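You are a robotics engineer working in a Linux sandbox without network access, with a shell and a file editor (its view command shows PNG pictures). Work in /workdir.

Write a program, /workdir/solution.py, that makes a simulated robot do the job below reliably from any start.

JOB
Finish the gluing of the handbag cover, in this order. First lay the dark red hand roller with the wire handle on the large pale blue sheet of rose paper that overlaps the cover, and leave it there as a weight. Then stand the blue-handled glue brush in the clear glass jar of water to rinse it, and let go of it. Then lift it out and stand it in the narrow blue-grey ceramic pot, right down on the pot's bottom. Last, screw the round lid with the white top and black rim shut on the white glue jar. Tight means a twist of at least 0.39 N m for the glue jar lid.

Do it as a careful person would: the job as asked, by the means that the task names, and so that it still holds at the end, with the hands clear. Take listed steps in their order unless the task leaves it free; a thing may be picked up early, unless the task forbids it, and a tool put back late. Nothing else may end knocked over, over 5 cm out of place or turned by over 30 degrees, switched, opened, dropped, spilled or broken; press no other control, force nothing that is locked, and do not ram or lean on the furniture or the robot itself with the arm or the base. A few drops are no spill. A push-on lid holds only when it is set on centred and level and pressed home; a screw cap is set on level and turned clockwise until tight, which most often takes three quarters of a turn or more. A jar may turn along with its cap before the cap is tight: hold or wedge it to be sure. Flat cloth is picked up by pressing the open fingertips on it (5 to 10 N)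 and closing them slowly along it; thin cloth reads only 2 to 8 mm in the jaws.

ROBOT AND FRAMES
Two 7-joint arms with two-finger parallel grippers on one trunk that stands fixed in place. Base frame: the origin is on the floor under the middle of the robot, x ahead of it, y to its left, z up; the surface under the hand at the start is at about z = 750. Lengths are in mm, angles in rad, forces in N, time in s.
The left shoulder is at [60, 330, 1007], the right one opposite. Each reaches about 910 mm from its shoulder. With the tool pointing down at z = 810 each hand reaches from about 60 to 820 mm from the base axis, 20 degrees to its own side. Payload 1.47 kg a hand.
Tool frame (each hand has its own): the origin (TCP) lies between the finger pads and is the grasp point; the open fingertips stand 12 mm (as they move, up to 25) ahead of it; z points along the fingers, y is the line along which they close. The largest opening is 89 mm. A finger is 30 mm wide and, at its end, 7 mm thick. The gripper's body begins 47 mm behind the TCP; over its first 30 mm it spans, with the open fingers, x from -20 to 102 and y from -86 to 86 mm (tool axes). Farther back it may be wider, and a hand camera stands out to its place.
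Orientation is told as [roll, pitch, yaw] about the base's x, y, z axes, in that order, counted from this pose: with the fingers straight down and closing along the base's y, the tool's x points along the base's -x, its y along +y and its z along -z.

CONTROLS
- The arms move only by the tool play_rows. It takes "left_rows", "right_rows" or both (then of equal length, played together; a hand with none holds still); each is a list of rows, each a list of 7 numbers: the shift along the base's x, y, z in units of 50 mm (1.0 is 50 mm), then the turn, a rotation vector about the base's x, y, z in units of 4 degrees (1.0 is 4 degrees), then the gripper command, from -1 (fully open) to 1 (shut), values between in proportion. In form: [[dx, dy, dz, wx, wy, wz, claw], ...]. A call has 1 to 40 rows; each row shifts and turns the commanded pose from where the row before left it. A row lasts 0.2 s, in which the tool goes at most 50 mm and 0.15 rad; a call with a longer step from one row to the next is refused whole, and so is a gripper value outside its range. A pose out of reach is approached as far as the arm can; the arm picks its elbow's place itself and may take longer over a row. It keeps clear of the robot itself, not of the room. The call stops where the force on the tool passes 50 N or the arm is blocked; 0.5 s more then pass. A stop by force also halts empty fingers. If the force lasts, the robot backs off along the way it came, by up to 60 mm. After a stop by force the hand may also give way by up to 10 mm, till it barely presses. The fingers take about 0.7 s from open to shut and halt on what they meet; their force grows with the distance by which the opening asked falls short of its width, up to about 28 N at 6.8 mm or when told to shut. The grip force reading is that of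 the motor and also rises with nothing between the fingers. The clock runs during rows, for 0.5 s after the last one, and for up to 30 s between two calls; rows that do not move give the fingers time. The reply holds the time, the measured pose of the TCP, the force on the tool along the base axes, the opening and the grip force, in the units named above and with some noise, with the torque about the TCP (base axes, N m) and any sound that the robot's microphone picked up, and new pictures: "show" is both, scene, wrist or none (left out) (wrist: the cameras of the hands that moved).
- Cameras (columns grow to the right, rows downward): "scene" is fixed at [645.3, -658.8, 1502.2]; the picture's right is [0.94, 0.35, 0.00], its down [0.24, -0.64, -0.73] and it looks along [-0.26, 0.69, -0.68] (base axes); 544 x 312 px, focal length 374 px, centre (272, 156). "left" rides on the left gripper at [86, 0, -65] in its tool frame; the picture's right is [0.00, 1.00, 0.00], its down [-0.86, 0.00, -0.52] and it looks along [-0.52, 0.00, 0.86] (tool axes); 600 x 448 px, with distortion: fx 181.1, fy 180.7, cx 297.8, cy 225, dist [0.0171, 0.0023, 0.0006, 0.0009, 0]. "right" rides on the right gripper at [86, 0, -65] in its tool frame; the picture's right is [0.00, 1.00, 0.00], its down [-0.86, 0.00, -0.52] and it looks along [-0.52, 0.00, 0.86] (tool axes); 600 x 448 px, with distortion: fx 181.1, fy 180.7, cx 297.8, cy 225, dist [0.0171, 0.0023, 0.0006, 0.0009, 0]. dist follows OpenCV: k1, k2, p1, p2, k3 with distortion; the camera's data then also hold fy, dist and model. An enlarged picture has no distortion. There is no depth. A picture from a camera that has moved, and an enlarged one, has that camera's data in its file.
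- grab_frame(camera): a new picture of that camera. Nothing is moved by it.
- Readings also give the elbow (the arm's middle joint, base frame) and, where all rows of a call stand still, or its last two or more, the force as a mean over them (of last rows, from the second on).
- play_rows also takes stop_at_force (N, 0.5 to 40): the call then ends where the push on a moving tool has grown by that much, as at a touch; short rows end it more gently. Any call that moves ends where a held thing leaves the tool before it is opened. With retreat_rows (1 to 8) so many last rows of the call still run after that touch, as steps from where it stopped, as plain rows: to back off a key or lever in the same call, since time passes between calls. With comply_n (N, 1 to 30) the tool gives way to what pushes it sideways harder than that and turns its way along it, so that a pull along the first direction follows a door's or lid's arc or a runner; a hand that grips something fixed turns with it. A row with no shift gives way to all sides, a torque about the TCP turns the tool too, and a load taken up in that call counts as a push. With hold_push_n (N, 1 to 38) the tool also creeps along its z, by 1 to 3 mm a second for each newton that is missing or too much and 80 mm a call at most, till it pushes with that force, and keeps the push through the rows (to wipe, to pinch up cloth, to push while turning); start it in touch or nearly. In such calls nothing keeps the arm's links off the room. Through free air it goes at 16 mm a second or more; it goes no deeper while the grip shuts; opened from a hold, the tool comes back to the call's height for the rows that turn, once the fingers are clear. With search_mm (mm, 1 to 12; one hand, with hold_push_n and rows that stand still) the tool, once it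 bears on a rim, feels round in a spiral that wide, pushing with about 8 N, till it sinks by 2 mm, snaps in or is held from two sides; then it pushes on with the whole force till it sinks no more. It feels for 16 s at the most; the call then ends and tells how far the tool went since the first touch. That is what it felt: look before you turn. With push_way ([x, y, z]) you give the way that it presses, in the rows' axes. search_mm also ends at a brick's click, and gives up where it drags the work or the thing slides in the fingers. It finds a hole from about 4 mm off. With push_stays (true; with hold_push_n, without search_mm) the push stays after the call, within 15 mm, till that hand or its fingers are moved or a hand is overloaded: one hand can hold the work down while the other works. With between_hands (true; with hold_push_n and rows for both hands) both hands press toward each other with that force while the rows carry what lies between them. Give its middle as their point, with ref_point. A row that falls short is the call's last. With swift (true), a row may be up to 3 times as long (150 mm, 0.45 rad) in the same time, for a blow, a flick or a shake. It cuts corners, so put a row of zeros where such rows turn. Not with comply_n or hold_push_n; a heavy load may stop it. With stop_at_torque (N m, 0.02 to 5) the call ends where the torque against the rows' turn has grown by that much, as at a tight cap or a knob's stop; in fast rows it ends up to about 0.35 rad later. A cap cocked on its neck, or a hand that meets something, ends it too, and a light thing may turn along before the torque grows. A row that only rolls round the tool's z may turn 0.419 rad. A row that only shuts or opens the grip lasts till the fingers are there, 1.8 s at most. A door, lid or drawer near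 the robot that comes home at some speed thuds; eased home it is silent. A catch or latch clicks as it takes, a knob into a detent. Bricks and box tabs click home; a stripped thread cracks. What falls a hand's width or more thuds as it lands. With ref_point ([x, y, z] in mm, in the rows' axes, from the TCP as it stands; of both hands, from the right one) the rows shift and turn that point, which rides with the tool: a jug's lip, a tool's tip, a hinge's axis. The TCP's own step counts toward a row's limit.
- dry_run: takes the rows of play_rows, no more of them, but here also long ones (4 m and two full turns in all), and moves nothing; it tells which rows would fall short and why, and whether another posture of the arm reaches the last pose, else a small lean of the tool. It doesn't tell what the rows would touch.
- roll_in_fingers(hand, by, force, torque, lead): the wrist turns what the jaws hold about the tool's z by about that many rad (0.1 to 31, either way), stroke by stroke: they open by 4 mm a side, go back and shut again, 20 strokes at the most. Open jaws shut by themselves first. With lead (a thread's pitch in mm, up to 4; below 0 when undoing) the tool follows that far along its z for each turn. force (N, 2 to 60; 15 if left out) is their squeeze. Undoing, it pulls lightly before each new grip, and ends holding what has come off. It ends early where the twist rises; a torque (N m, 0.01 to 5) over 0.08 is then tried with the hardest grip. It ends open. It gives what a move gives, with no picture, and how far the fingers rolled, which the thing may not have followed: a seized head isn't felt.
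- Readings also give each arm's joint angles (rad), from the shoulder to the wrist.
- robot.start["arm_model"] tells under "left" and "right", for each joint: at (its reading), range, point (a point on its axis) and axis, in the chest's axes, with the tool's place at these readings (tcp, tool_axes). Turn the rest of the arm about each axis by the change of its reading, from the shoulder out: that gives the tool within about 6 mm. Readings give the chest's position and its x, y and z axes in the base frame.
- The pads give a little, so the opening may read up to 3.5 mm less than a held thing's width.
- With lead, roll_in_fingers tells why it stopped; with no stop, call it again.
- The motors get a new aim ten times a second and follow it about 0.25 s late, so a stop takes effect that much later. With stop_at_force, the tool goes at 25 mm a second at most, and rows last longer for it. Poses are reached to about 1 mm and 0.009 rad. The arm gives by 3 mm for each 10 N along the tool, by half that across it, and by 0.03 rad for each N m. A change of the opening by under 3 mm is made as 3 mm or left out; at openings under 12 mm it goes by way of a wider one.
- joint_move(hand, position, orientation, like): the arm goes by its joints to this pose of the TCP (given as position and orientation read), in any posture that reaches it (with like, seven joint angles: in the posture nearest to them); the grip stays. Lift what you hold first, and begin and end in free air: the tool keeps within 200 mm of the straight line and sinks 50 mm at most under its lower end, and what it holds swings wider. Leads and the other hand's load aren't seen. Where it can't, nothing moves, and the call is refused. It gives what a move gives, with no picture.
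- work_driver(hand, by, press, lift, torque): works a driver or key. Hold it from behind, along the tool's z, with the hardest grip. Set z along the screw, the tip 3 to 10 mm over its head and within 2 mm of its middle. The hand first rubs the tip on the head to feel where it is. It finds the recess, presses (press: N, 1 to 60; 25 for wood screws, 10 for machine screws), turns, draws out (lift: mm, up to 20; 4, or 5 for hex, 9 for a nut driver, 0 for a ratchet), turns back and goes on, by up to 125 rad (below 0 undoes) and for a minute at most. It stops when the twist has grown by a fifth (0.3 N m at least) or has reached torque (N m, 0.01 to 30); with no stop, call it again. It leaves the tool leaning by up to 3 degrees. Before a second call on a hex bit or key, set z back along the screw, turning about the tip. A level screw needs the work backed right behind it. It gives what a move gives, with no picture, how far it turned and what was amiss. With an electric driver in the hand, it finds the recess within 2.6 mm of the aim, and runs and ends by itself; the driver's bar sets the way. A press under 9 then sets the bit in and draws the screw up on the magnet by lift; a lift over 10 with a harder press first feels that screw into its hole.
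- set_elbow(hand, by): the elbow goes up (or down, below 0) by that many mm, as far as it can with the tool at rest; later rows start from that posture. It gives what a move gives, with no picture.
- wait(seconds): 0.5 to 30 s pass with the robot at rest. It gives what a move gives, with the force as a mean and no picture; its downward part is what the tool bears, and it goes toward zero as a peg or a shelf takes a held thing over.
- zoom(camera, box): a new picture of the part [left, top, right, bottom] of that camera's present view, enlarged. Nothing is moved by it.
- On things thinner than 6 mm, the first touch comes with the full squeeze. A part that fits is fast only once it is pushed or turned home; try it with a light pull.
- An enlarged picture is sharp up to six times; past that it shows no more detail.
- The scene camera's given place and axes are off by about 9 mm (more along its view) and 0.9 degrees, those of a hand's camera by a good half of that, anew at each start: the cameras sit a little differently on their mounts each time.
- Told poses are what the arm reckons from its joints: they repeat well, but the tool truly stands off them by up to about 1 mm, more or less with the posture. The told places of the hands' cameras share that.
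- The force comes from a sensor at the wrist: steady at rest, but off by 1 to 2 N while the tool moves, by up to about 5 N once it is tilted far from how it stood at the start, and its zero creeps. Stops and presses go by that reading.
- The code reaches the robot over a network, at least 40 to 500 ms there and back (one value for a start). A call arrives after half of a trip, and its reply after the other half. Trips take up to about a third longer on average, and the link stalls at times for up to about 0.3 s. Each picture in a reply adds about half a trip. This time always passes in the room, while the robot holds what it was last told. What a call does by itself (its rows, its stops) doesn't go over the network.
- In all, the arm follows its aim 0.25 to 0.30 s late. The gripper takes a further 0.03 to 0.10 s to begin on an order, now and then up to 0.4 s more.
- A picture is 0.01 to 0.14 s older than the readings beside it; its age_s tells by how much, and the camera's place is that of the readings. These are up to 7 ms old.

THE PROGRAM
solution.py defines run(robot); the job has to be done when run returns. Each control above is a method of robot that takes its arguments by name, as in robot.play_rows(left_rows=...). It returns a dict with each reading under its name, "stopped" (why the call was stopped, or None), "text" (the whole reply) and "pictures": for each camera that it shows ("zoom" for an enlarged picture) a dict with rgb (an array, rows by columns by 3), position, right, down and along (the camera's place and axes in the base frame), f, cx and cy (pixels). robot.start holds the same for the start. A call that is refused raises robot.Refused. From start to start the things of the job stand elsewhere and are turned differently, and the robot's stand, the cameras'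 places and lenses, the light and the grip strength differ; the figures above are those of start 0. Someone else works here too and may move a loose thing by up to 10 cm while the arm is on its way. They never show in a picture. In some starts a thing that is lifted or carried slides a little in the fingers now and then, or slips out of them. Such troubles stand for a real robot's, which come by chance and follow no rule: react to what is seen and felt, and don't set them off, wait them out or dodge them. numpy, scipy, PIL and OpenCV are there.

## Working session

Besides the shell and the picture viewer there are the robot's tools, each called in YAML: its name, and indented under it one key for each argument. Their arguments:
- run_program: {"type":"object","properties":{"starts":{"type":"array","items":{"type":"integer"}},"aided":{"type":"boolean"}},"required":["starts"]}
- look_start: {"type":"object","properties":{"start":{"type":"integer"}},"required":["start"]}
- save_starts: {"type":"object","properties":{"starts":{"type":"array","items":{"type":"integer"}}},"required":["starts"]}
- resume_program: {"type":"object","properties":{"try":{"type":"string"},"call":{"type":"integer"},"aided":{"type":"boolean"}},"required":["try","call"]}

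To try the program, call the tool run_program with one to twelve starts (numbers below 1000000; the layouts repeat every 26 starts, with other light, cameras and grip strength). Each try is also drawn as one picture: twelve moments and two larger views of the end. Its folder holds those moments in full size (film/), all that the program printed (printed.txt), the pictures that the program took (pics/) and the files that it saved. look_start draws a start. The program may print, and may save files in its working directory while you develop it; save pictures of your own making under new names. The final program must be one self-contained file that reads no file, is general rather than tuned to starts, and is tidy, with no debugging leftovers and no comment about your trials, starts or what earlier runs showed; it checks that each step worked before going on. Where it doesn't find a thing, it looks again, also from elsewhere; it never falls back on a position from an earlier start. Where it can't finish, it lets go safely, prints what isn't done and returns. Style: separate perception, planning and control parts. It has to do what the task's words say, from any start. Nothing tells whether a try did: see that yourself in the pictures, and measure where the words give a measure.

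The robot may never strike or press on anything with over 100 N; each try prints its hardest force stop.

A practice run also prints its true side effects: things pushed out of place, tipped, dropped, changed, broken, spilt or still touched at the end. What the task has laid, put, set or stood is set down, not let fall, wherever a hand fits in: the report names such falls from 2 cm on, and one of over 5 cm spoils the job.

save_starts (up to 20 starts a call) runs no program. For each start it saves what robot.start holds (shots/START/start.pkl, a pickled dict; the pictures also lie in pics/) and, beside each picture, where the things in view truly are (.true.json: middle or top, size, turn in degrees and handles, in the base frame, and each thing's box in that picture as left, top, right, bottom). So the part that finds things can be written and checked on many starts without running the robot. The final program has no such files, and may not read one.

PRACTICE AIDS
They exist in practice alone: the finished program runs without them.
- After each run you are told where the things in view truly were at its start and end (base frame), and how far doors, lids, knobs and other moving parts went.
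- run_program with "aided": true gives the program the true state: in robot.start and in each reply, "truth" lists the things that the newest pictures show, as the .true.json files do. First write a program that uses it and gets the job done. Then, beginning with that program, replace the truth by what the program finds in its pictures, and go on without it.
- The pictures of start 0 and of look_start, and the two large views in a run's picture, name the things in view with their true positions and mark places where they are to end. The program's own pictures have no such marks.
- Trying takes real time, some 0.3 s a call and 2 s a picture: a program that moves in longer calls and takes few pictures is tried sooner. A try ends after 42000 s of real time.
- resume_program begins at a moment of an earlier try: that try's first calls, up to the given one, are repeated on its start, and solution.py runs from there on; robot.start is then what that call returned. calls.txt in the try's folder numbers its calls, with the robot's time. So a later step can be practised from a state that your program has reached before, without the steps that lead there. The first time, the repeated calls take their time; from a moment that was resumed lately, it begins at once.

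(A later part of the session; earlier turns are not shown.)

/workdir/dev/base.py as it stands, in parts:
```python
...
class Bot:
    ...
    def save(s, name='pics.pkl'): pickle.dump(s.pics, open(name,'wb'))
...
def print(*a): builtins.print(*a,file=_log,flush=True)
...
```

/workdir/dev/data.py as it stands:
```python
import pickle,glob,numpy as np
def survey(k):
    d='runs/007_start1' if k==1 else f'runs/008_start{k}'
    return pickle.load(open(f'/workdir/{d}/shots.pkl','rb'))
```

View /workdir/runs/013_start2604/film.png

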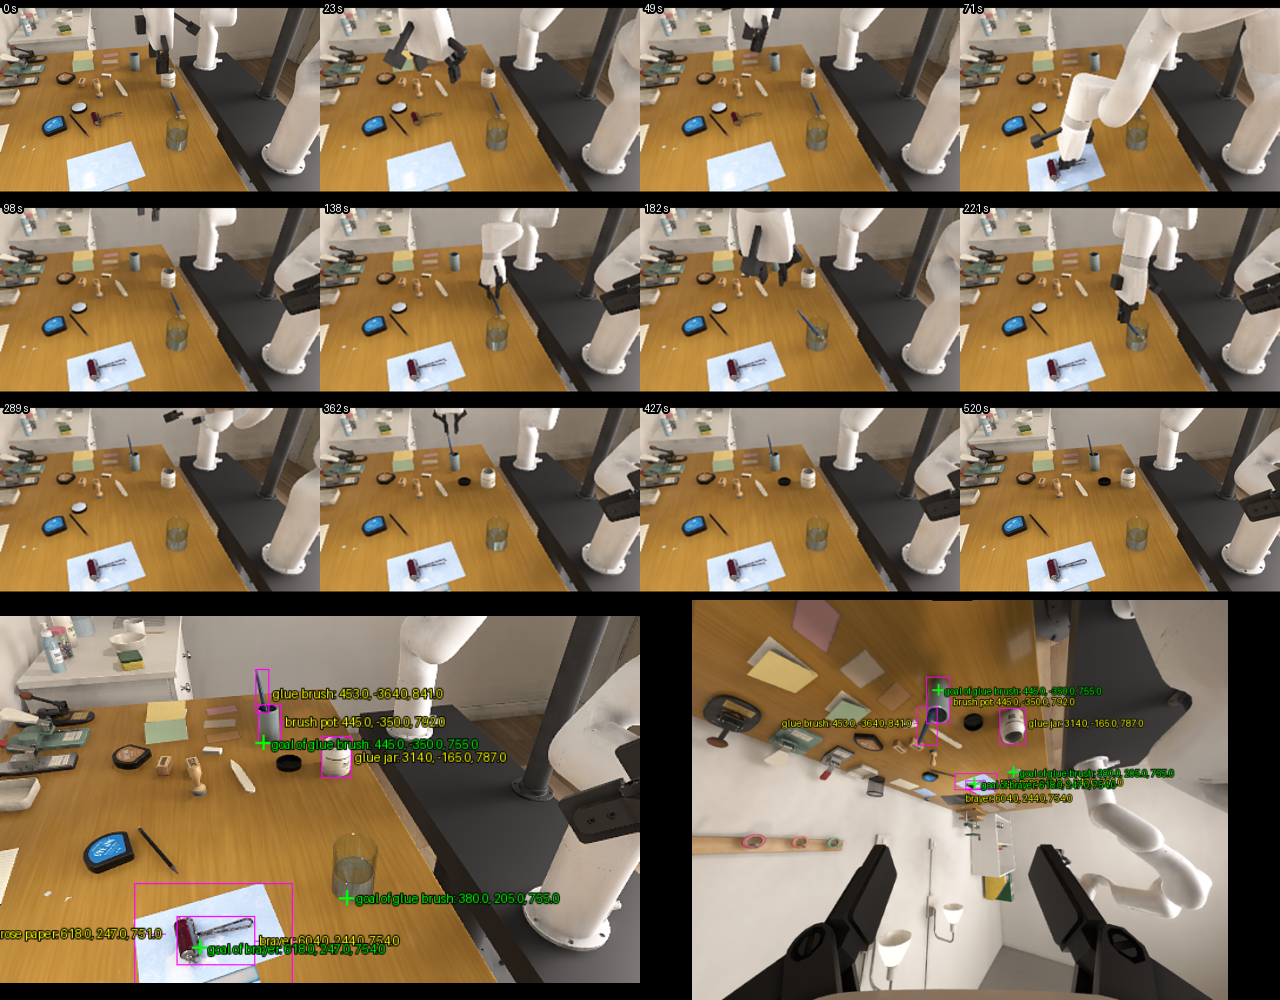

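```bash
cd /workdir; sed -n '/TAKE brush/,$p' runs/013_start130002/log.txt | awk '$1>190 && $1<350' | cut -c1-200; echo; awk '$1>190 && $1<300' runs/013_start1045/log.txt | cut -c1-200; cat dev/rv.py; grep -n "^def \|^class " dev/lib.py
```

```text
199  review glass v [33, 35] moved 1.0 m2.06  
199  review brush v [33, 35] moved 0.4 m7.52  [433.3 239.9 881. ] az-160/29.8
201  review glass v [36, 38] moved 0.3 m2.19  
201  review brush v [36, 38] moved 2.5 m6.59  [433.  240.6 878.6] az-158/30.5
204  feel False off [1.2 0.1 0.1] F [ 0.7 -0.8  0.9]
206  grasp brush gap 9.7 F [ 1.1 -0.6  1. ] 22.5
209 CARRY brush [ 212.8 -262.3  907. ] az-40/39.1 top 1040 cost 0.7 call 100
215  held brush v [39, 41] m3.02 shift [-0.3 -0.  -0.6] turn [ 0.   1.3 -0. ]  > 
215  review pot v [39] moved 2.9 m1.52  
220  feel False off [ 0.9  0.6 26.9] F [ 1.3 -2.6 -1. ]
222 CARRY brush [ 215.4 -260.9  906.1] az-40/40.5 top 1042 cost 0.5 call 107
225  held brush v [42, 44] m2.92 shift [ 0.1 -0.1  0.1] turn [ 0.1 -0.1 -0.1]  > 
225  review pot v [42] moved 0.2 m1.97  
230  feel False off [ 0.6 -0.  27.2] F [ 1.1 -2.6 -1.2]
232 CARRY brush [ 215.5 -261.1  906.2] az-40/40.4 top 1041 cost 0.5 call 114
234  held brush v [45, 47] m2.86 shift [-0.   0.2  0.4] turn [-0.  -0.2  0. ]  > 
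234  review pot v [45] moved 0.1 m1.93  
240  feel False off [ 1.1 -0.4 25.8] F [ 1.6 -2.2 -1.1]
241 SETBACK the brush does not get down into the pot call 121
310  feel True off [-4.8 -3.8  3.7] F [ 1.5 -0.8  1.2]
345 survey v 48 paper 1.6[569. 147. 750.] glass 2.5[391. 224. 750.] pot 1.6[ 209. -259.  750.] jar 2.3[ 381. -100.  750.] roller 3.8[606. 155. 750.] brush 4.9[434. 239. 880.] lid 1.8[ 660. -164.  750.
345 TAKE brush left [430.7 237.9 891.2] az20/14.7 cost 2.7 call 147 (9s)

198  review glass v [33, 35] moved 2.9 m1.33  
198  review brush v [33, 35] moved 5.4 m4.81  [416.3 330.5 876.7] az-140/31.4
199  review glass v [36, 38] moved 2.0 m1.60  
199  review brush v [36, 38] moved 4.0 m5.79  [416.5 334.3 875.5] az-138/32.7
203  feel False off [-0.6  0.3 -0.4] F [-0.2  0.   0.5]
204  grasp brush gap 9.0 F [-0.8 -0.5  0.8] 21.7
207 CARRY brush [ 340.8 -291.3  906.4] az-100/39.2 top 1038 cost 0.7 call 100
216  held brush v [39, 41] m3.97 shift [-1.4 -0.  -3.8] turn [ 0.1  2.8 -0.1]  > 
216  review pot v [39] moved 2.9 m2.09  
223  feel True off [ 0.7  0.3 -0.5] F [0.6 0.  0.6]
223  review pot v [42] moved 0.5 m2.52  
227  review pot v [43, 45] moved 0.5 m2.12  
227  review brush v [43, 45] moved None m0.36  [ 340.6 -301.5  900.7] az78/6.0
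227  review pot v [47] moved 1.3 m1.95  
227  review brush v [47] moved None m0.26  [ 340.3 -300.2  900.7] az78/6.0
227 SETBACK the brush is not where it was call 115
258 survey v 48 paper 1.6[618. 246. 750.] glass 3.6[380. 300. 750.] pot 2.3[ 341. -288.  750.] jar 2.1[ 318. -174.  750.] roller 3.7[655. 253. 750.] lid 1.8[709. -64. 750.] MISSING
258  review pot v [55] moved 2.7 m1.62  
258  review brush v [55] moved 25.3 m4.37  [ 343.9 -322.7  889.6] az96/22.0
288 survey v 56 paper 1.7[618. 247. 750.] glass 3.8[379. 300. 750.] pot 2.2[ 342. -288.  750.] jar 2.1[ 319. -175.  750.] roller 2.9[654. 254. 750.] lid 1.8[709. -63. 750.] MISSING
288  review pot v [63] moved 4.6 m1.63  
288  review brush v [63] moved 2.4 m4.42  [ 344.1 -320.3  889.6] az96/22.0
288 TAKE jar left [ 311.3 -167.3  784.1] az-45/65.0 cost 0.5 call 150 (0s)
from lib import *
def load(run):
    d=sorted(glob.glob(f'/workdir/runs/{run}'))[-1]; R=pickle.load(open(d+'/views.pkl','rb')); C={s:Camera() for s in SIDES}; V=[]
    for s in C: C[s].offset=[r for r in R if r['side']==s][-1 if len(R)<7 else 0]['offset']*0
    for i,r in enumerate(R):
        c=Camera(); later=[x for x in R[max(i,6):] if x['side']==r['side']] or [r]; c.offset=later[0]['offset'].copy(); c.wood=r['wood']
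        v=View(r['pic'],c,r['tool'],r['gap']); v.rec=r; V.append(v)
    return V
def held(v,name):
    for s,l in v.rec['loads'].items():
        if l and l[0]==name: return v.rec['stances'][s][0]@l[1]
    return v.rec['poses'].get(name)
def sheet(ims,cols,name):
    save(name,ims,cols)
def marked(v,*pairs,scale=1.0,label=''):
    im=cv2.resize((v.rgb*(0.65+0.35*v.unhidden[...,None])).astype(np.uint8),None,fx=scale,fy=scale,interpolation=cv2.INTER_AREA)
    for (shape,p),col in zip(pairs,[(255,0,0),(0,255,0),(0,255,255)]):
        for e in shape.edges(p[None],v.eye):
            for a in v.project(e.points[0]): cv2.circle(im,tuple(np.round(a*scale).astype(int)),1,col,-1)
    cv2.putText(im,str(label),(4,14),0,0.5,(255,255,0),1); return im
if __name__=='__main__':
    V=load(sys.argv[1]); ims=[]
    for a in sys.argv[2:]:
        i,*names=a.split(':'); v=V[int(i)]
        ims.append(cv2.resize(marked(v,*[(SHAPES[n],held(v,n)) for n in names],label=i),(480,360),interpolation=cv2.INTER_AREA))
    sheet(ims,3,'rv')
7:def views_of(k,mounts=None,n=6):
12:def truth_of(k):
20:def truth_of(k):
33:def true_poses(k):
37:def perr(n,p,t):
41:def overlay(v,shape,p,field=None,size=300,radius=None):
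```

```bash
cd /workdir; cat src/22_shapes.py src/24_fitting.py
```

```text
# A shape tells how a thing looks from `eye`, for many poses at once. A patch is a set of points that
# have a colour, or lack it. An edge is a stretch of outline with that colour up to `depth` inside of
# it and not outside; the colour map `step` falls right at the edge. `slack` widens the margin allowed.
Patch = namedtuple("Patch", "colour points lacking", defaults=[False])
Edge = namedtuple("Edge", "colour step points outward depth slack", defaults=[1.0])


def flat_edge(colour, step, poses, points, outward, eye, depth):
    """An edge of a face that lies across the thing's z."""
    points = to_base(poses, points)
    tangents = np.cross(UP, outward) @ np.swapaxes(poses[:, :3, :3], 1, 2)
    return Edge(colour, step, points, unit(np.cross(points - eye, tangents)), depth)


def rod_sides(colour, step, centres, way, radii, eye):
    """Both sides of a round rod."""
    side = unit(np.cross(way[:, None], centres - eye))
    outward, radii = np.hstack([side, -side]), np.tile(radii, 2)
    return Edge(colour, step, np.hstack([centres, centres]) + radii[:, None] * outward, outward, radii)


def rod_end(colour, step, centres, way, radius, eye):
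    """The flat end of a round rod that points along `way`."""
    ray = unit(centres - eye)
    side = unit(np.cross(way, ray))
    outward = np.cross(ray, side)
    rim = centres + radius * unit(outward - way * np.sum(outward * way, 1, keepdims=True))
    points = rim[:, None] + np.array([[-0.2], [0.0], [0.2]]) * radius * side[:, None]
    return Edge(colour, step, points, np.repeat(outward[:, None], 3, 1), 10.0, slack=2.5)


def joined(*edges):
    """Edges of the same colour as one."""
    depth = np.concatenate([np.broadcast_to(edge.depth, edge.points.shape[1]) for edge in edges])
    return edges[0]._replace(points=np.hstack([edge.points for edge in edges]),
                             outward=np.hstack([edge.outward for edge in edges]), depth=depth)


class Shape:
    """The defaults suit a round thing: how to search for it on the table, and what score proves it."""

    stride, headings, convincing = 1, [0.0], 0.3
    lying, anchor = np.eye(3), np.zeros(3)  # its axes at heading 0; the point that a search grid places
    height = 0.0  # of that point

    @property
    def freedoms(self):
        return np.diag([30.0, 30.0, 0.0, 0.0, 0.0, 0.5])[[0, 1, 5] if len(self.headings) > 1 else [0, 1]]

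    def laid(self, spots, azimuth):
        return make_pose(turn(UP * azimuth) @ self.lying, raised(spots, self.height), self.anchor)


class VesselShape(Shape):
    """An upright round thing, given by its radii at some heights; `inner` is the colour in its mouth."""

    def __init__(self, inner, outer, profile, convincing):
        self.inner, self.outer, self.convincing = inner, outer, convincing
        self.heights, self.radii = np.array(profile).T

    def patches(self, poses):
        return [Patch(self.inner, to_base(poses, self.heights[-1] * UP + 0.55 * self.radii[-1] * circle(6))),
                Patch(self.outer, to_base(poses, along_z([0.1, 0.35, 0.6]) * self.heights[-1]))]

    def edges(self, poses, eye):
        feet, around = poses[:, :3, 3], circle(24)
        growth = 1.0 / np.maximum(eye[2] - TABLE - self.heights, 5.0)
        widest = ((((feet - eye) @ around.T)[..., None] + self.radii) * growth).argmax(-1)
        arcs = feet[:, None] + self.radii[widest, None] * around + along_z(self.heights[widest])
        away = (feet - eye)[:, :2]
        swing = np.arccos(-self.radii[0] / np.maximum(np.linalg.norm(away, axis=1, keepdims=True), self.radii[0]))
        sides = heading(np.arctan2(away[:, 1:], away[:, :1]) + swing * np.repeat([-1.0, 1.0], 4))
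        walls = feet[:, None] + self.radii[0] * sides + along_z([0.2, 0.4, 0.6, 0.8] * 2) * self.heights[1]
        return [joined(Edge(self.outer, "tint", arcs, unit(np.cross(arcs - eye, np.cross(UP, around))), 15.0),
                       Edge(self.outer, "tint", walls, sides, 15.0))]


class LidShape(Shape):
    """The lid's white top; where it lies `alone`, nothing round it has that colour."""

    def __init__(self, colour, alone, convincing):
        self.colour, self.alone, self.convincing = colour, alone, convincing

    def patches(self, poses):
        top = Patch(self.colour, to_base(poses, LID_HEIGHT * UP + 0.6 * LID_TOP_RADIUS * circle(8)))
        around = Patch(self.colour, to_base(poses, LID_HEIGHT * UP + 1.2 * LID_RADIUS * circle(8)), lacking=True)
        return [top, around] if self.alone else [top]

    def edges(self, poses, eye):
        return [flat_edge(self.colour, "tint", poses, LID_HEIGHT * UP + LID_TOP_RADIUS * circle(32), circle(32), eye, 15.0)]


class PaperShape(Shape):
    stride, headings, convincing = 2, np.arange(0.0, math.pi, deg(6)), 0.45

    def patches(self, poses):
        return [Patch("paper", to_base(poses, np.vstack([35.0 * circle(8), 62.0 * circle(12)])))]

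    def edges(self, poses, eye):
        outward = np.repeat(circle(4), 10, 0)
        square = outward + np.cross(UP, outward) * np.tile(np.linspace(-0.88, 0.88, 10), 4)[:, None]
        return [flat_edge("paper", "tint", poses, square * [*PAPER_SIZE / 2, 0.0] + 0.6 * UP, outward, eye, 30.0)]


class RollerShape(Shape):
    headings, convincing = np.arange(0.0, 2 * math.pi, deg(6)), 0.15

    def patches(self, poses):
        return [Patch("red", to_base(poses, ROLLER_RADIUS * UP + 4.0 * circle(4)))]

    def edges(self, poses, eye):
        axle = to_base(poses, [(0.0, y, ROLLER_RADIUS) for y in np.linspace(-28.0, 28.0, 7)])
        across = poses[:, :3, 1]
        rubber = joined(rod_sides("red", "blush", axle[:, 1:-1], across, np.full(5, 10.0), eye),
                        rod_end("red", "blush", axle[:, 0], -across, 2.0, eye),
                        rod_end("red", "blush", axle[:, -1], across, 2.0, eye))
        wire = np.array([(-x, side * (1.2 + 0.085 * x), 9.5 - 0.075 * x) for side in (-1, 1) for x in range(32, 95, 8)])
        return [rubber, flat_edge("wire", "wire", poses, wire, np.sign(wire * [0, 1, 0]), eye, 1.7)]


class BrushShape(Shape):
    """The brush, or only its handle up to `shown` along its z."""

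    headings = np.arange(0.0, 2 * math.pi, deg(5))
    lying, anchor, height = turn([0.0, deg(92.5), 0.0]), along_z(63.0), 7.0

    def __init__(self, shown, convincing):
        self.shown, self.convincing = shown, convincing

    def patches(self, poses):
        spots = to_base(poses, [self.anchor])
        return [Patch("handle", spots), Patch("handle", spots + 20.0 * circle(8), lacking=True)] * (self.shown == BRUSH_TIP)

    def edges(self, poses, eye):
        way = poses[:, :3, 2]
        along = np.linspace(BRUSH_END + 6.0, min(self.shown, BRUSH_FERRULE) - 6.0, 12)
        end, ferrule, bristles = np.moveaxis(to_base(poses, along_z([BRUSH_END, BRUSH_FERRULE, BRUSH_BRISTLES])), 1, 0)
        sides = rod_sides("handle", "handle", to_base(poses, along_z(along)), way, np.interp(along, *BRUSH_PROFILE), eye)
        butt = rod_end("handle", "handle", end, -way, 3.0, eye)
        collar = rod_end("handle", "blue", ferrule, way, 5.0, eye)
        if self.shown < BRUSH_FERRULE:
            return [sides, butt]
        if self.shown == BRUSH_FERRULE:
            return [joined(sides, butt), collar]
        head = rod_sides("grey", "solid", to_base(poses, along_z([101.0, 107.0, 113.0])), way, np.full(3, 9.0), eye)
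        return [joined(sides, butt, collar), joined(head, rod_end("grey", "solid", bristles, way, 5.0, eye))]


SHAPES = {
    "paper": PaperShape(),
    "lid": LidShape("lid", True, 0.55),
    "roller": RollerShape(),
    "brush": BrushShape(BRUSH_TIP, 0.15),
    "glass": VesselShape("water", "glass", [(3.0, 33.0), (43.0, 33.0)], 0.2),
    "pot": VesselShape("pot", "solid", [(0.0, 26.0), (85.0, 26.0)], 0.3),
    "jar": VesselShape("jar", "solid", [(0.0, 33.0), (55.0, 33.0), (74.0, 27.3)], 0.4),
}
CLOSED_JAR = VesselShape("lid", "solid", [(0.0, 33.0), (55.0, 33.0), (77.0, 30.0)], 0.4)
SHADED_LID = LidShape("shaded lid", True, 0.55)
LID_ON_JAR = LidShape("lid", False, 0.3)
STANDING_BRUSH = {"glass": BrushShape(85.0, 0.1), "pot": BrushShape(55.0, 0.16)}
HELD_SHAPES = {"brush": BrushShape(BRUSH_FERRULE, 0.15), "lid": LidShape("shaded lid", False, 0.25)}


EDGE_NOISE = 0.002  # rad, as seen from the camera
HALO = 0.5  # by about this much light and shade make a whole outline look wider or narrower

# A fit changes a thing's pose only by its freedoms: twists, each as large as it may well be off.
Fit = namedtuple("Fit", "shape pose freedoms")
# The merit of a finding is its score, counted in the least score that is convincing.
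Finding = namedtuple("Finding", "pose merit")


def pooled(readings):
    """The mean over the points and the views, of which sharp ones count more; and how much of the points is seen."""
    values, seen, grain = np.moveaxis(np.array(readings), 1, 0)
    weights = seen / (2.0 + grain ** 2)
    return ((values * weights).sum((0, 2)) + 0.05) / (weights.sum((0, 2)) + 0.1), seen.mean(2).sum(0) / math.sqrt(len(seen))


def combined(parts):
    """From 0 to 1: the score of pooled parts that all have to fit, made smaller where little of them is seen."""
    means, coverage = np.moveaxis(np.array(parts), 1, 0)
    return np.prod(np.maximum(means, 0.01), 0) * np.minimum(2.0 * coverage.mean(0), 1.0) ** 2


def patch_parts(views, shape, poses):
    def reading(view, patch):
        colour, seen = view.read(patch.points, view.colours[patch.colour], view.unhidden)
        return 1.0 - colour if patch.lacking else colour, seen, view.grain(patch.points)

    return [pooled([reading(view, patch) for view in views]) for patch in shape.patches(poses)]


def edge_parts(views, shape, poses, margin):
    """For each edge: how much more of its colour lies `margin` inside of it than that far outside."""
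    def reading(view, edge):
        grain = view.grain(edge.points)
        reach = np.maximum(margin * edge.slack, 1.6 * grain)
        offsets = np.stack([-np.minimum(reach, edge.depth), reach])[..., None]
        colour, seen = view.read(edge.points + offsets * edge.outward, view.colours[edge.colour], view.unhidden)
        return colour[0] - colour[1], seen[0] * seen[1], grain

    readings = [[reading(view, edge) for edge in shape.edges(poses, view.eye)] for view in views]
    return [pooled(of_edge) for of_edge in zip(*readings)]


def scores(views, shape, poses, margin=3.0):
    """How well the views show the thing in each pose."""
    return combined(patch_parts(views, shape, poses) + edge_parts(views, shape, poses, margin))


def trace_edges(view, shape, pose, reach):
    """Look across the outline for its true place: planes through the eye, in its axes, and their weights."""
    planes, weights = [], []
    for edge in shape.edges(pose[None], view.eye):
        points, outward = edge.points[0], edge.outward[0]
        offsets = np.maximum(reach, 3.5 * view.grain(points))[:, None] * np.linspace(-1.0, 1.0, 31)
        step, colour, seen = view.read(points[:, None] + offsets[..., None] * outward[:, None],
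                                       view.colours[edge.step], view.colours[edge.colour], view.unhidden)
        fall = ndimage.gaussian_filter1d(-np.diff(step), 1.0, mode="nearest")
        inner = ndimage.maximum_filter1d(colour, 10, origin=4)
        outer = ndimage.minimum_filter1d(colour, 10, origin=-5)
        clarity = np.maximum(inner[:, :-1] - outer[:, 1:], 0.0)
        rows, peak = np.arange(len(points)), (fall * clarity).argmax(1)
        share = np.maximum(fall - 0.5 * fall[rows, peak, None], 0.0) * (np.abs(np.arange(30) - peak[:, None]) < 7)
        offset = (share * (offsets[:, 1:] + offsets[:, :-1]) / 2).sum(1) / (share.sum(1) + 1e-9)
        ray = unit(points + offset[:, None] * outward - view.eye)
        planes.append(unit(outward - ray * np.sum(outward * ray, 1, keepdims=True)) @ view.pose[:3, :3])
        weights.append(ramp(clarity[rows, peak], 0.2, 0.6) * (seen.min(1) > 0.99) * (peak > 0) * (peak < 29))
    return np.vstack(planes), np.concatenate(weights)


def edge_misses(camera_pose, shape, poses, planes):
    """For each pose of the thing: the angles by which its outline misses the planes."""
    points = np.hstack([edge.points for edge in shape.edges(poses, camera_pose[:3, 3])])
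    return np.sum(unit(to_local(camera_pose, points)) * planes, -1)


def robust_step(misses, slopes, weights, tolerance, drift):
    """The change of the unknowns that best removes the misses and their drift, with outliers discounted."""
    change = np.zeros(len(drift))
    for _ in range(8):
        trust = weights / (1 + ((misses + slopes @ change) / tolerance) ** 2) / EDGE_NOISE ** 2
        change = -np.linalg.solve((slopes.T * trust) @ slopes + np.eye(len(drift)), (slopes.T * trust) @ misses + drift)
    return change


def settle(views, fits, reaches, cameras=()):
    """The things' poses that fit the edges seen; the places of `cameras` are fitted along with them."""
    ends = np.cumsum([6] * len(cameras) + [len(fit.freedoms) for fit in fits])
    columns = [slice(*pair) for pair in zip([0, *ends], ends)]
    unknown = np.zeros(ends[-1])
    for camera, column in zip(cameras, columns):
        unknown[column] = (camera.offset - camera.expected) / camera.play
    tiny = 0.003
    for reach in reaches:
        misses, slopes, halos, weights = [], [], [], []
        for view, (fit, column) in itertools.product(views, zip(fits, columns[len(cameras):])):
            trials = unknown[column] + tiny * np.eye(len(fit.freedoms) + 1)[:, 1:]
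            poses = nudged(fit.pose, trials @ fit.freedoms)
            planes, weight = trace_edges(view, fit.shape, poses[0], reach)
            miss = edge_misses(view.pose, fit.shape, poses, planes)
            slope = np.zeros((len(weight), len(unknown)))
            slope[:, column] = (miss[1:] - miss[0]).T / tiny
            if view.camera in cameras:
                moved = [edge_misses(view.camera.place(view.told, tiny * step), fit.shape, poses[:1], planes)[0]
                         for step in np.diag(view.camera.play)]
                slope[:, columns[cameras.index(view.camera)]] = (moved - miss[0]).T / tiny
            misses.append(miss[0])
            halos.append(np.full((len(weight), 1), HALO / distance(view.eye, fit.pose[:3, 3])))
            slopes.append(slope)
            weights.append(weight)
        nearest = min(distance(view.eye, fit.pose[:3, 3]) for view in views for fit in fits)
        tolerance = max(EDGE_NOISE, 0.25 * reach / nearest)
        slopes = np.hstack([np.vstack(slopes), block_diag(*halos)])
        drift = np.pad(unknown, (0, len(halos)))
        unknown += robust_step(np.concatenate(misses), slopes, np.concatenate(weights), tolerance, drift)[:len(unknown)]
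        for camera, column in zip(cameras, columns):
            camera.offset = camera.expected + unknown[column] * camera.play
        for view in views if cameras else ():
            view.refresh()
    return [nudged(fit.pose, unknown[column] @ fit.freedoms) for fit, column in zip(fits, columns[len(cameras):])]


def best_of(findings):
    return max(findings, key=lambda finding: finding.merit)


def best_finding(views, shape, poses, freedoms, margin=3.0):
    """Settle the most promising of the poses, and tell the best one."""
    rough = scores(views, shape, poses, max(margin, 6.0)) / shape.convincing
    findings = []
    while not findings or (len(findings) < 4 and rough.max() > 0.6 * best_of(findings).merit):
        start = poses[rough.argmax()]
        rough[np.linalg.norm((poses - start)[:, :3] * [80.0, 80.0, 80.0, 1.0], axis=(1, 2)) < 20.0] = 0.0
        pose, = settle(views, [Fit(shape, start, freedoms)], (margin + 6.0, margin + 3.0, margin))
        findings.append(Finding(pose, scores(views, shape, pose[None], margin)[0] / shape.convincing))
    return best_of(findings)


def find_on_table(views, shape, area, margin=3.0):
    """The pose in which the views best show the thing, on those cells of the table that `area` marks."""
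    some = (slice(None, None, shape.stride),) * 2
    spots = table_grid()[some][area[some]]
    promise = combined(patch_parts(views, shape, shape.laid(spots, 0.0)))
    spots = spots[np.argsort(-promise)[:min(np.sum(promise >= 0.5 * promise.max()), 8000 // len(shape.headings))]]
    poses = np.vstack([shape.laid(spots, azimuth) for azimuth in shape.headings])
    return best_finding(views, shape, poses, shape.freedoms, margin)


def find_near(views, shape, pose, freedoms, counts):
    """The pose in which the views best show the thing; each freedom is searched in `counts` steps each way."""
    steps = [np.linspace(-1.0, 1.0, 2 * count + 1) * (count > 0) for count in counts]
    return best_finding(views, shape, nudged(pose, np.array(list(itertools.product(*steps))) @ freedoms), freedoms)


def calibrate(views, area):
    """Find how the cameras sit, by making all views agree on the outlines of the things."""
    cameras = list(dict.fromkeys(view.camera for view in views))
    for names, margin, reaches in ((("paper", "lid"), 12.0, (25, 18, 12, 8)),
                                   (("paper", "lid", "pot", "jar", "brush"), 6.0, (10, 6, 4, 3))):
        findings = {SHAPES[name]: find_on_table(views, SHAPES[name], area, margin) for name in names}
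        fits = [Fit(shape, pose, shape.freedoms) for shape, (pose, merit) in findings.items() if merit > 1.0]
        if fits:
            settle(views, fits, reaches, cameras)
```

```bash
cd /workdir; ls runs/013_start130002 runs/013_start130002/film; sed -n '100,108p' runs/013_start130002/calls.txt | cut -c1-420; cat src/30_kinematics.py src/32_routes.py
```

```text
runs/013_start130002:
calls.txt
film
film.png
log.txt
pics
printed.txt
solution.py
views.pkl

runs/013_start130002/film:
00_0s.png
01_22s.png
02_53s.png
03_76s.png
04_100s.png
05_149s.png
06_209s.png
07_269s.png
08_343s.png
09_428s.png
10_530s.png
11_627s.png
100 208.7 s play_rows
101 215.1 s play_rows
102 215.1 s grab_frame
103 215.2 s grab_frame
104 215.4 s zoom
105 216.3 s play_rows
106 220.5 s play_rows
107 221.9 s play_rows
108 224.7 s play_rows
# =============================================================================
# Planning
# =============================================================================

class Chain:
    """Kinematics of one arm, from the model that the robot tells."""

    RELAXED = np.array([0.6, 0.0, -0.4, 2.0, 0.0, 1.2, 0.0])

    def __init__(self, start, side):
        model = start["arm_model"][side]
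        chest = make_pose(np.array(start["chest axes"]).T, start["chest position"])
        self.zero = np.array(model["at"])
        self.low, self.high = np.array(model["range"]).T
        self.points = to_base(chest, model["point"])
        self.axes = unit(np.array(model["axis"]) @ chest[:3, :3].T)
        self.tool = chest @ make_pose(turn(turn_vector(np.array(model["tool_axes"]).T)), model["tcp"])
        self.shoulder = self.points[0]
        self._cross = np.cross(np.eye(3)[None], self.axes[:, None])

    def forward(self, joints):
        """For rows of joint angles: the tool's poses, and the joints' points and axes."""
        angle = (np.atleast_2d(joints) - self.zero)[..., None, None]
        spin = np.eye(3) + np.sin(angle) * self._cross + (1 - np.cos(angle)) * (self._cross @ self._cross)
        links = np.zeros(spin.shape[:2] + (4, 4))
        links[..., :3, :3] = spin
        links[..., :3, 3] = self.points - np.einsum("njab,jb->nja", spin, self.points)
        links[..., 3, 3] = 1.0
        for j in range(1, 7):
            links[:, j] = links[:, j - 1] @ links[:, j]
        points = np.einsum("njab,jb->nja", links[..., :3, :3], self.points) + links[..., :3, 3]
        axes = np.einsum("njab,jb->nja", links[..., :3, :3], self.axes)
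        return links[:, -1] @ self.tool, points, axes

    def solve(self, pose, seeds, rounds):
        """Damped least squares from each seed: the joint angles, and which of them got there."""
        joints = np.array(np.atleast_2d(seeds), float)
        for left in range(rounds, -1, -1):
            tool, points, axes = self.forward(joints)
            error = np.hstack([(pose[:3, 3] - tool[:, :3, 3]) / 300.0,
                               turn_vector(pose[:3, :3] @ tool[:, :3, :3].transpose(0, 2, 1))])
            miss = np.linalg.norm(error, axis=1)
            if left == 0 or miss.max() < 1e-3:
                return joints, miss < 4e-3
            jacobian = np.concatenate([np.cross(axes, tool[:, None, :3, 3] - points) / 300.0, axes], 2)
            normal = jacobian.transpose(0, 2, 1) @ jacobian + 1e-3 * np.eye(6)
            step = (jacobian @ np.linalg.solve(normal, error[..., None]))[..., 0]
            joints += step / np.maximum(1.0, np.abs(step).max(1, keepdims=True) / 0.4)

    def margin(self, joints):
        """How far the posture is from the nearest joint stop."""
        return np.minimum(joints - self.low, self.high - joints).min(-1)

    def strain(self, joints):
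        """Grows as a posture gets odd, stretched, or near a joint stop or the wrist's dead point."""
        q = np.atleast_2d(joints)
        odd = ((q - self.RELAXED) ** 2) @ np.array([0.08, 0.1, 0.12, 0.0, 0.1, 0.05, 0.0])
        return (odd + 4 * np.maximum(0, 0.35 - self.margin(q)) + 3 * np.maximum(0, 0.9 - q[:, 3])
                + 2 * np.maximum(0, 0.3 - np.abs(q[:, 5])))

    def postures(self, pose):
        """Different elbow-up postures that reach the pose, the most relaxed first."""
        seeds = np.array([[0.0, 0.0, swing, 2.0, roll, bend, 0.0] for swing in (0.3, -0.4, -1.1)
                          for roll, bend in ((0.0, 1.2), (1.3, 1.0), (-1.3, 1.0), (0.0, -0.6))])
        wrist = to_base(pose, [0.0, 0.0, -247.0]) - self.shoulder
        seeds[:, 0] = self.axes[0, 2] * azimuth_of(wrist) - seeds[:, 2]
        tool, _, axes = self.forward(seeds)
        seeds[:, 6] = np.einsum("na,na->n", turn_vector(pose[:3, :3] @ tool[:, :3, :3].transpose(0, 2, 1)), axes[:, 6])
        joints, reached = self.solve(pose, seeds, 25)
        joints[:, ::2] = wrap(joints[:, ::2])
        elbow = self.forward(joints)[1][:, 3]
        joints = joints[reached & (self.margin(joints) > 0.08) & (elbow[:, 2] > self.shoulder[2] + 60)]
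        distinct = []
        for q in joints[np.argsort(self.strain(joints))] if len(joints) else []:
            if all(np.abs(q - other).max() > 0.35 for other in distinct):
                distinct.append(q)
        return distinct

    def track(self, joints, poses):
        """The postures along a dense path, or None where the arm cannot follow it smoothly."""
        result = []
        for pose in poses:
            (following,), (reached,) = self.solve(pose, joints, 8)
            if not reached or self.margin(following) < 0.05 or np.abs(following - joints).max() > 0.7:
                return None
            joints = following
            result.append(joints)
        return np.array(result)

    def balls(self, joints):
        """The arm from its foot to the wrist as a string of balls: centres and radii."""
        (tool,), (points,), _ = self.forward(joints)
        foot = self.shoulder - UP * 260
        flange = to_base(tool, [0.0, 0.0, -247.0])
        knots = [foot, self.shoulder, points[3], points[5], flange, tool[:3, 3] - 170 * tool[:3, 2]]
        links = zip(knots, knots[1:], (5, 6, 8, 3, 3), (62.0, 68.0, 62.0, 52.0, 45.0))
        return np.vstack([np.c_[np.linspace(a, b, count), np.full(count, radius)] for a, b, count, radius in links])


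# An arm at one moment; a thing in its hand, with its pose in the tool frame; and a way through some
# poses, with the joint angles at its start, the arm at its end, and what speaks against it.
Stance = namedtuple("Stance", "chain pose joints gap")
Load = namedtuple("Load", "name pose")
Route = namedtuple("Route", "path joints end cost")

TRAVEL_HEIGHT = TABLE + 320.0  # the empty hand goes by its joints only up here


class Room:
    """What an arm has to keep clear of: the table, what is on it but the `spared` things, the other arm."""

    def __init__(self, scene, other, spared=()):
        self.scene, self.other = scene, other
        spared = {*spared, "lid"} if "jar" in spared and scene.lid_on_jar() else spared
        self.things = {name: pose for name, pose in scene.poses.items() if name not in spared}
        self.other_balls = other.chain.balls(other.joints)
        self.other_boxes = hand_boxes(other.gap)

    def clearance(self, points, radii=0.0):
        """The least distance between the balls (or points) and the obstacles, the table left aside."""
        points = points.reshape(-1, 3)
        radii = np.resize(radii, len(points))
        low = points[:, 2] - radii < TABLE + 230.0
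        gaps = [self.scene.clutter_distance(points[low]) - radii[low]]
        for name, pose in self.things.items():
            near = low & (np.abs(points[:, :2] - pose[:2, 3]).max(1) - radii < (90.0 if name in VESSELS else 190.0))
            gaps.append(thing_distance(name, pose, points[near]) - radii[near])
        local = to_local(self.other.pose, points)
        near = np.linalg.norm(local + 90.0 * UP, axis=1) - radii < 200.0
        excess = np.abs(local[near, None] - self.other_boxes.mean(1)) - np.ptp(self.other_boxes, axis=1) / 2
        gaps.append(outside(excess).min(1) - radii[near])
        some = slice(None, None, 1 if radii.any() else 5)
        gaps.append((cdist(points[some], self.other_balls[:, :3]) - self.other_balls[:, 3]).min(1) - radii[some])
        return np.concatenate(gaps).min()

    def hand_clearance(self, poses, gap):
        """The same for the hand in these poses; only its fingers may come down to the table."""
        local = hand_points(round(gap))
        points = to_base(poses, local)
        return min(self.clearance(points), 2.0 * (points[:, local[:, 2] < -30.0, 2].min() - TABLE - 3.0))

    def load_clearance(self, poses, load):
        return self.clearance(to_base(poses @ load.pose, thing_points(load.name)))


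def crowding(clearance, least=2.0):
    """The cost of coming this near to something."""
    return math.inf if clearance < least else 2.5 * max(0.0, 1.0 - clearance / 30.0) ** 2


def sampled(path):
    return np.array([path[0], *densify(path, 25.0, 0.16)])


def follow(room, stance, path, cost=0.0):
    """The route of the arm from its stance along the path; None if it cannot go that way."""
    if cost == math.inf:
        return None
    chain = stance.chain
    postures = chain.track(stance.joints, densify([stance.pose, *path], 45.0, 0.25))
    if postures is None:
        return None
    balls = np.vstack([chain.balls(joints)[5:] for joints in postures[::-2]])
    cost += crowding(room.clearance(balls[:, :3], balls[:, 3]) / 2) + chain.strain(postures).max()
    return Route(path, stance.joints, stance._replace(pose=path[-1], joints=postures[-1]), cost) if cost < math.inf else None


def overhead(chain, pose):
    """A pose at travel height from which the hand can come down to this one."""
    wrist = to_base(pose, -247.0 * UP)
    out = (wrist - chain.shoulder) * [1.0, 1.0, 0.0]
    inward = unit(out) * (np.clip(np.linalg.norm(out), 230.0, 500.0) - np.linalg.norm(out))
    return shifted(pose, inward + UP * max(0.0, TRAVEL_HEIGHT - pose[2, 3]))


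def ways_down(room, chain, path, gap):
    """The routes from overhead along the path, one for each posture that can take it."""
    path = [overhead(chain, path[0]), *path]
    cost = crowding(room.hand_clearance(path[-1][None], gap))
    postures = chain.postures(path[-1]) if cost < math.inf else []
    cost = crowding(room.hand_clearance(sampled(path), gap)) if postures else math.inf
    routes = []
    for joints in postures[:3]:
        end = Stance(chain, path[-1], joints, gap)
        back = follow(room, end, path[-2::-1], cost)
        if back:
            routes.append(Route(path, back.end.joints, end, max(back.cost, cost + chain.strain(joints)[0])))
    return routes


def way_out(room, stance, back):
    """The path on which the empty hand leaves for travel height, at first along `back`."""
    routes = []
    for length, rise in itertools.product((110.0, 60.0, 25.0), (0.0, 70.0)):
        path = [shifted(stance.pose, length * back), shifted(stance.pose, length * back + rise * UP)]
        path.append(overhead(stance.chain, path[-1]))
        routes.append(follow(room, stance, path, crowding(room.hand_clearance(sampled(path), stance.gap), -30.0)
                             + (110.0 - length) / 150.0))
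    routes = [route for route in routes if route]
    return min(routes, key=lambda route: route.cost).path if routes else [shifted(stance.pose, 110.0 * back)]


def swings(start, goal):
    """Ways to turn from one pose to another, tilting evenly while swinging about the upright either way round."""
    change = Rotation.from_matrix(goal[:3, :3] @ start[:3, :3].T).as_quat()
    yaw = wrap(2 * math.atan2(change[2], change[3]))
    tilt = turn_vector(turn(-yaw * UP) @ goal[:3, :3] @ start[:3, :3].T)
    shares = np.linspace(0.0, 1.0, 7)[:, None]
    places = start[:3, 3] + shares * (goal[:3, 3] - start[:3, 3])
    for swing in [yaw] + [yaw - math.copysign(2 * math.pi, yaw)] * int(abs(yaw) > deg(100)):
        yield abs(swing), list(make_pose(turn(shares * swing * UP) @ turn(shares * tilt) @ start[:3, :3], places))


def way_across(room, stance, load, arrival, lifts=(25.0, 55.0, 95.0, 140.0, 200.0)):
    """The route that carries the load, as low as is safe, to the first pose of `arrival`, and goes on along that."""
    start, goal = stance.pose, arrival[0]
    arriving = room.hand_clearance(sampled(arrival), stance.gap)
    best = None
    for lift in lifts if crowding(arriving) < math.inf else ():
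        up = shifted(start, lift * UP)
        over = shifted(goal, max(0.0, up[2, 3] - goal[2, 3]) * UP)
        for swing, across in swings(up, over):
            poses = sampled([*across, goal])
            lowest = to_base(poses @ load.pose, thing_points(load.name))[..., 2].min() - TABLE
            clearance = min(room.load_clearance(poses, load), room.hand_clearance(poses, stance.gap), 8.0 * lowest)
            cost = 2.0 * crowding(clearance, 6.0) + crowding(arriving) + lift / 250.0 + 0.1 * swing
            if best is None or cost < best.cost:
                route = follow(room, stance, [*across, *arrival], cost)
                best = route if route and (best is None or route.cost < best.cost) else best
        if clearance > 25.0:
            break
    return best


def cheapest(options, routes_of, patience=6):
    """The (option, route) of least cost. Options begin with a cost of their own, and are tried in that order."""
    best, least, found = None, math.inf, 0
    for option in sorted(options, key=lambda option: option[0]):
        if option[0] >= least or found >= patience:
            break
        routes = [route for route in routes_of(option) if route]
        found += bool(routes)
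        for route in routes:
            if option[0] + route.cost < least:
                least = option[0] + route.cost
                best = option, route._replace(cost=least)
    return best
```

```bash
cd /workdir; cp solution.py /tmp/sol_dev.py; cat > solution.py <<'PY'
import numpy as np
def run(robot):
    s=robot.start
    print({k:v for k,v in s.items() if k.startswith('left') or k.startswith('right_e')})
    r=robot.dry_run(left_rows=[[0,0,-0.1,0,0,0,1]]*28)
    print(r['text']); print([k for k in r])
    r=robot.play_rows(left_rows=[[0,0,-0.2,0,0,0,1]]*12,show='scene')
    print(r['text'])
    from PIL import Image
    Image.fromarray(r['pictures']['scene']['rgb']).save('a.png')
PY
```

```text
(no output)
```

resume_program:
  try: "013_start130002"
  call: 104

```text
start 130002: the program ran to its end; ended at 218 s after 2 calls; force stops 0; side effects: glue brush is still touched; picture: runs/014_start130002/film.png
truly, at the start (base frame, mm): brayer middle [547.0, -90.0, 753.0], turned -78.0 degrees; rose paper middle [568.0, 147.0, 751.0], its own corners [[452.0, 203.0, 750.0], [477.0, 57.0, 750.0], [684.0, 92.0, 750.0], [659.0, 238.0, 751.0]], 100% lying open; glue brush middle [270.0, -97.0, 757.0], turned 0.0 degrees; rinse jar top [391.0, 223.0, 755.0], turned -143.0 degrees; brush pot top [211.0, -258.0, 755.0], turned -22.0 degrees; glue jar middle [381.0, -100.0, 787.0], turned -10.0 degrees; rinsing jar middle [391.0, 223.0, 797.0], turned -143.0 degrees; bone folder middle [485.0, -284.0, 753.0], turned -76.0 degrees; handbag cover middle [591.0, 175.0, 750.0], turned -80.0 degrees; ink dauber middle [580.0, -240.0, 783.0], turned -90.0 degrees; handbag cover spine middle [580.0, 238.0, 751.0], turned to -0.4 degrees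 (shut 90.0, open 0.0); brush pot middle [211.0, -258.0, 792.0], turned -22.0 degrees; handbag cover back panel middle [569.0, 297.0, 757.0], turned to -7.8 degrees (shut 90.0, open 0.0); rubber stamp middle [590.0, -325.0, 763.0], turned -78.0 degrees; eraser middle [545.0, -405.0, 756.0], turned -20.0 degrees; brayer roller middle [597.0, -79.0, 761.0], turned to 0.0 degrees (shut 0.0, open 360.0)
truly, at the end (base frame, mm): brayer middle [555.0, 145.0, 754.0], turned -79.0 degrees; rose paper middle [568.0, 147.0, 751.0], its own corners [[452.0, 202.0, 750.0], [478.0, 56.0, 750.0], [685.0, 92.0, 750.0], [659.0, 238.0, 751.0]], 100% lying open; glue brush middle [213.0, -261.0, 875.0], turned 50.0 degrees; rinse jar top [391.0, 223.0, 755.0], turned -143.0 degrees; brush pot top [211.0, -258.0, 755.0], turned -22.0 degrees; glue jar middle [381.0, -100.0, 787.0], turned -10.0 degrees; brush pot middle [211.0, -258.0, 792.0], turned -22.0 degrees; bone folder middle [485.0, -284.0, 753.0], turned -76.0 degrees; ink dauber middle [580.0, -240.0, 783.0], turned -90.0 degrees; eraser middle [545.0, -405.0, 756.0], turned -20.0 degrees; rubber stamp middle [590.0, -325.0, 763.0], turned -78.0 degrees; card tag middle [515.0, -485.0, 750.0], turned -84.0 degrees
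truly, parts that move: handbag cover spine turns from 90 (shut) to 0 (open) degrees: -0.4 at the start, -0.4 to -0.4 on the way, -0.4 at the end; handbag cover back panel turns from 90 (shut) to 0 (open) degrees: -7.8 at the start, -7.8 to -7.8 on the way, -7.8 at the end; brayer roller turns from 0 (shut) to 360 (open) degrees: 0 at the start, -11.5 to 0 on the way, -11.5 at the end
{'left_position': [213.7, -261.6, 1016.6], 'left_orientation': [-0.003, -0.686, -0.698], 'left_contact_force': [1.3, -2.4, -1.1], 'left_wrist_torque': [0.22, 0.1, 0.11], 'left_finger_gap': 9.7, 'left_grasp_force': 22.0, 'left_joint angles': [0.997, 0.15, 0.447, 1.936, -0.836, 0.693, -1.861], 'left_elbow': [89.9, 242.0, 1290.0], 'right_elbow': [-89.0, -358.9, 1262.9]}
left hand would fall short: row 17, 18, 19, 20, 21, 22, 23, 24, 25, 26, 27, 28 (row 17: the arm would meet the other arm; short by 5.0 mm and 0.0 rad; no clear posture reaches the last pose from here; it does with the tool turned by [-0.157, 0.122, -0.157] rad about the base axes)
['stopped', 'text', 'left hand would fall short', 'pictures']
t: 217.9
left_position: [213.9, -260.7, 938.8]
left_orientation: [-0.002, -0.686, -0.7]
left_contact_force: [1.4, -2.4, -1.3]
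left_wrist_torque: [0.21, 0.1, 0.1]
left_finger_gap: 9.7
left_grasp_force: 22.0
left_joint angles: [1.023, 0.258, 0.401, 2.002, -1.061, 0.593, -1.634]
left_elbow: [105.9, 215.1, 1278.0]
left hand out of reach, approached as far as the arm can: row 9 (row 9: the arm would meet the other arm; short by 10.0 mm and 0.0 rad)
right_position: [300.4, -499.7, 1150.0]
right_orientation: [-0.003, -0.733, 1.051]
right_contact_force: [1.1, -0.2, 0.0]
right_wrist_torque: [0.01, 0.14, 0.1]
right_finger_gap: 33.8
right_grasp_force: 0.1
right_joint angles: [-0.044, -0.656, -0.745, 2.068, 0.302, 1.688, 1.461]
right_elbow: [-89.0, -358.9, 1262.9]
left joints allow a turn about the tool's z of: [0.0, -0.349]
chest position: [-0.0, 0.0, 1007.0]
chest axes: [[1.0, 0.0, 0.0], [0.0, 1.0, 0.0], [0.0, 0.0, 1.0]]
```

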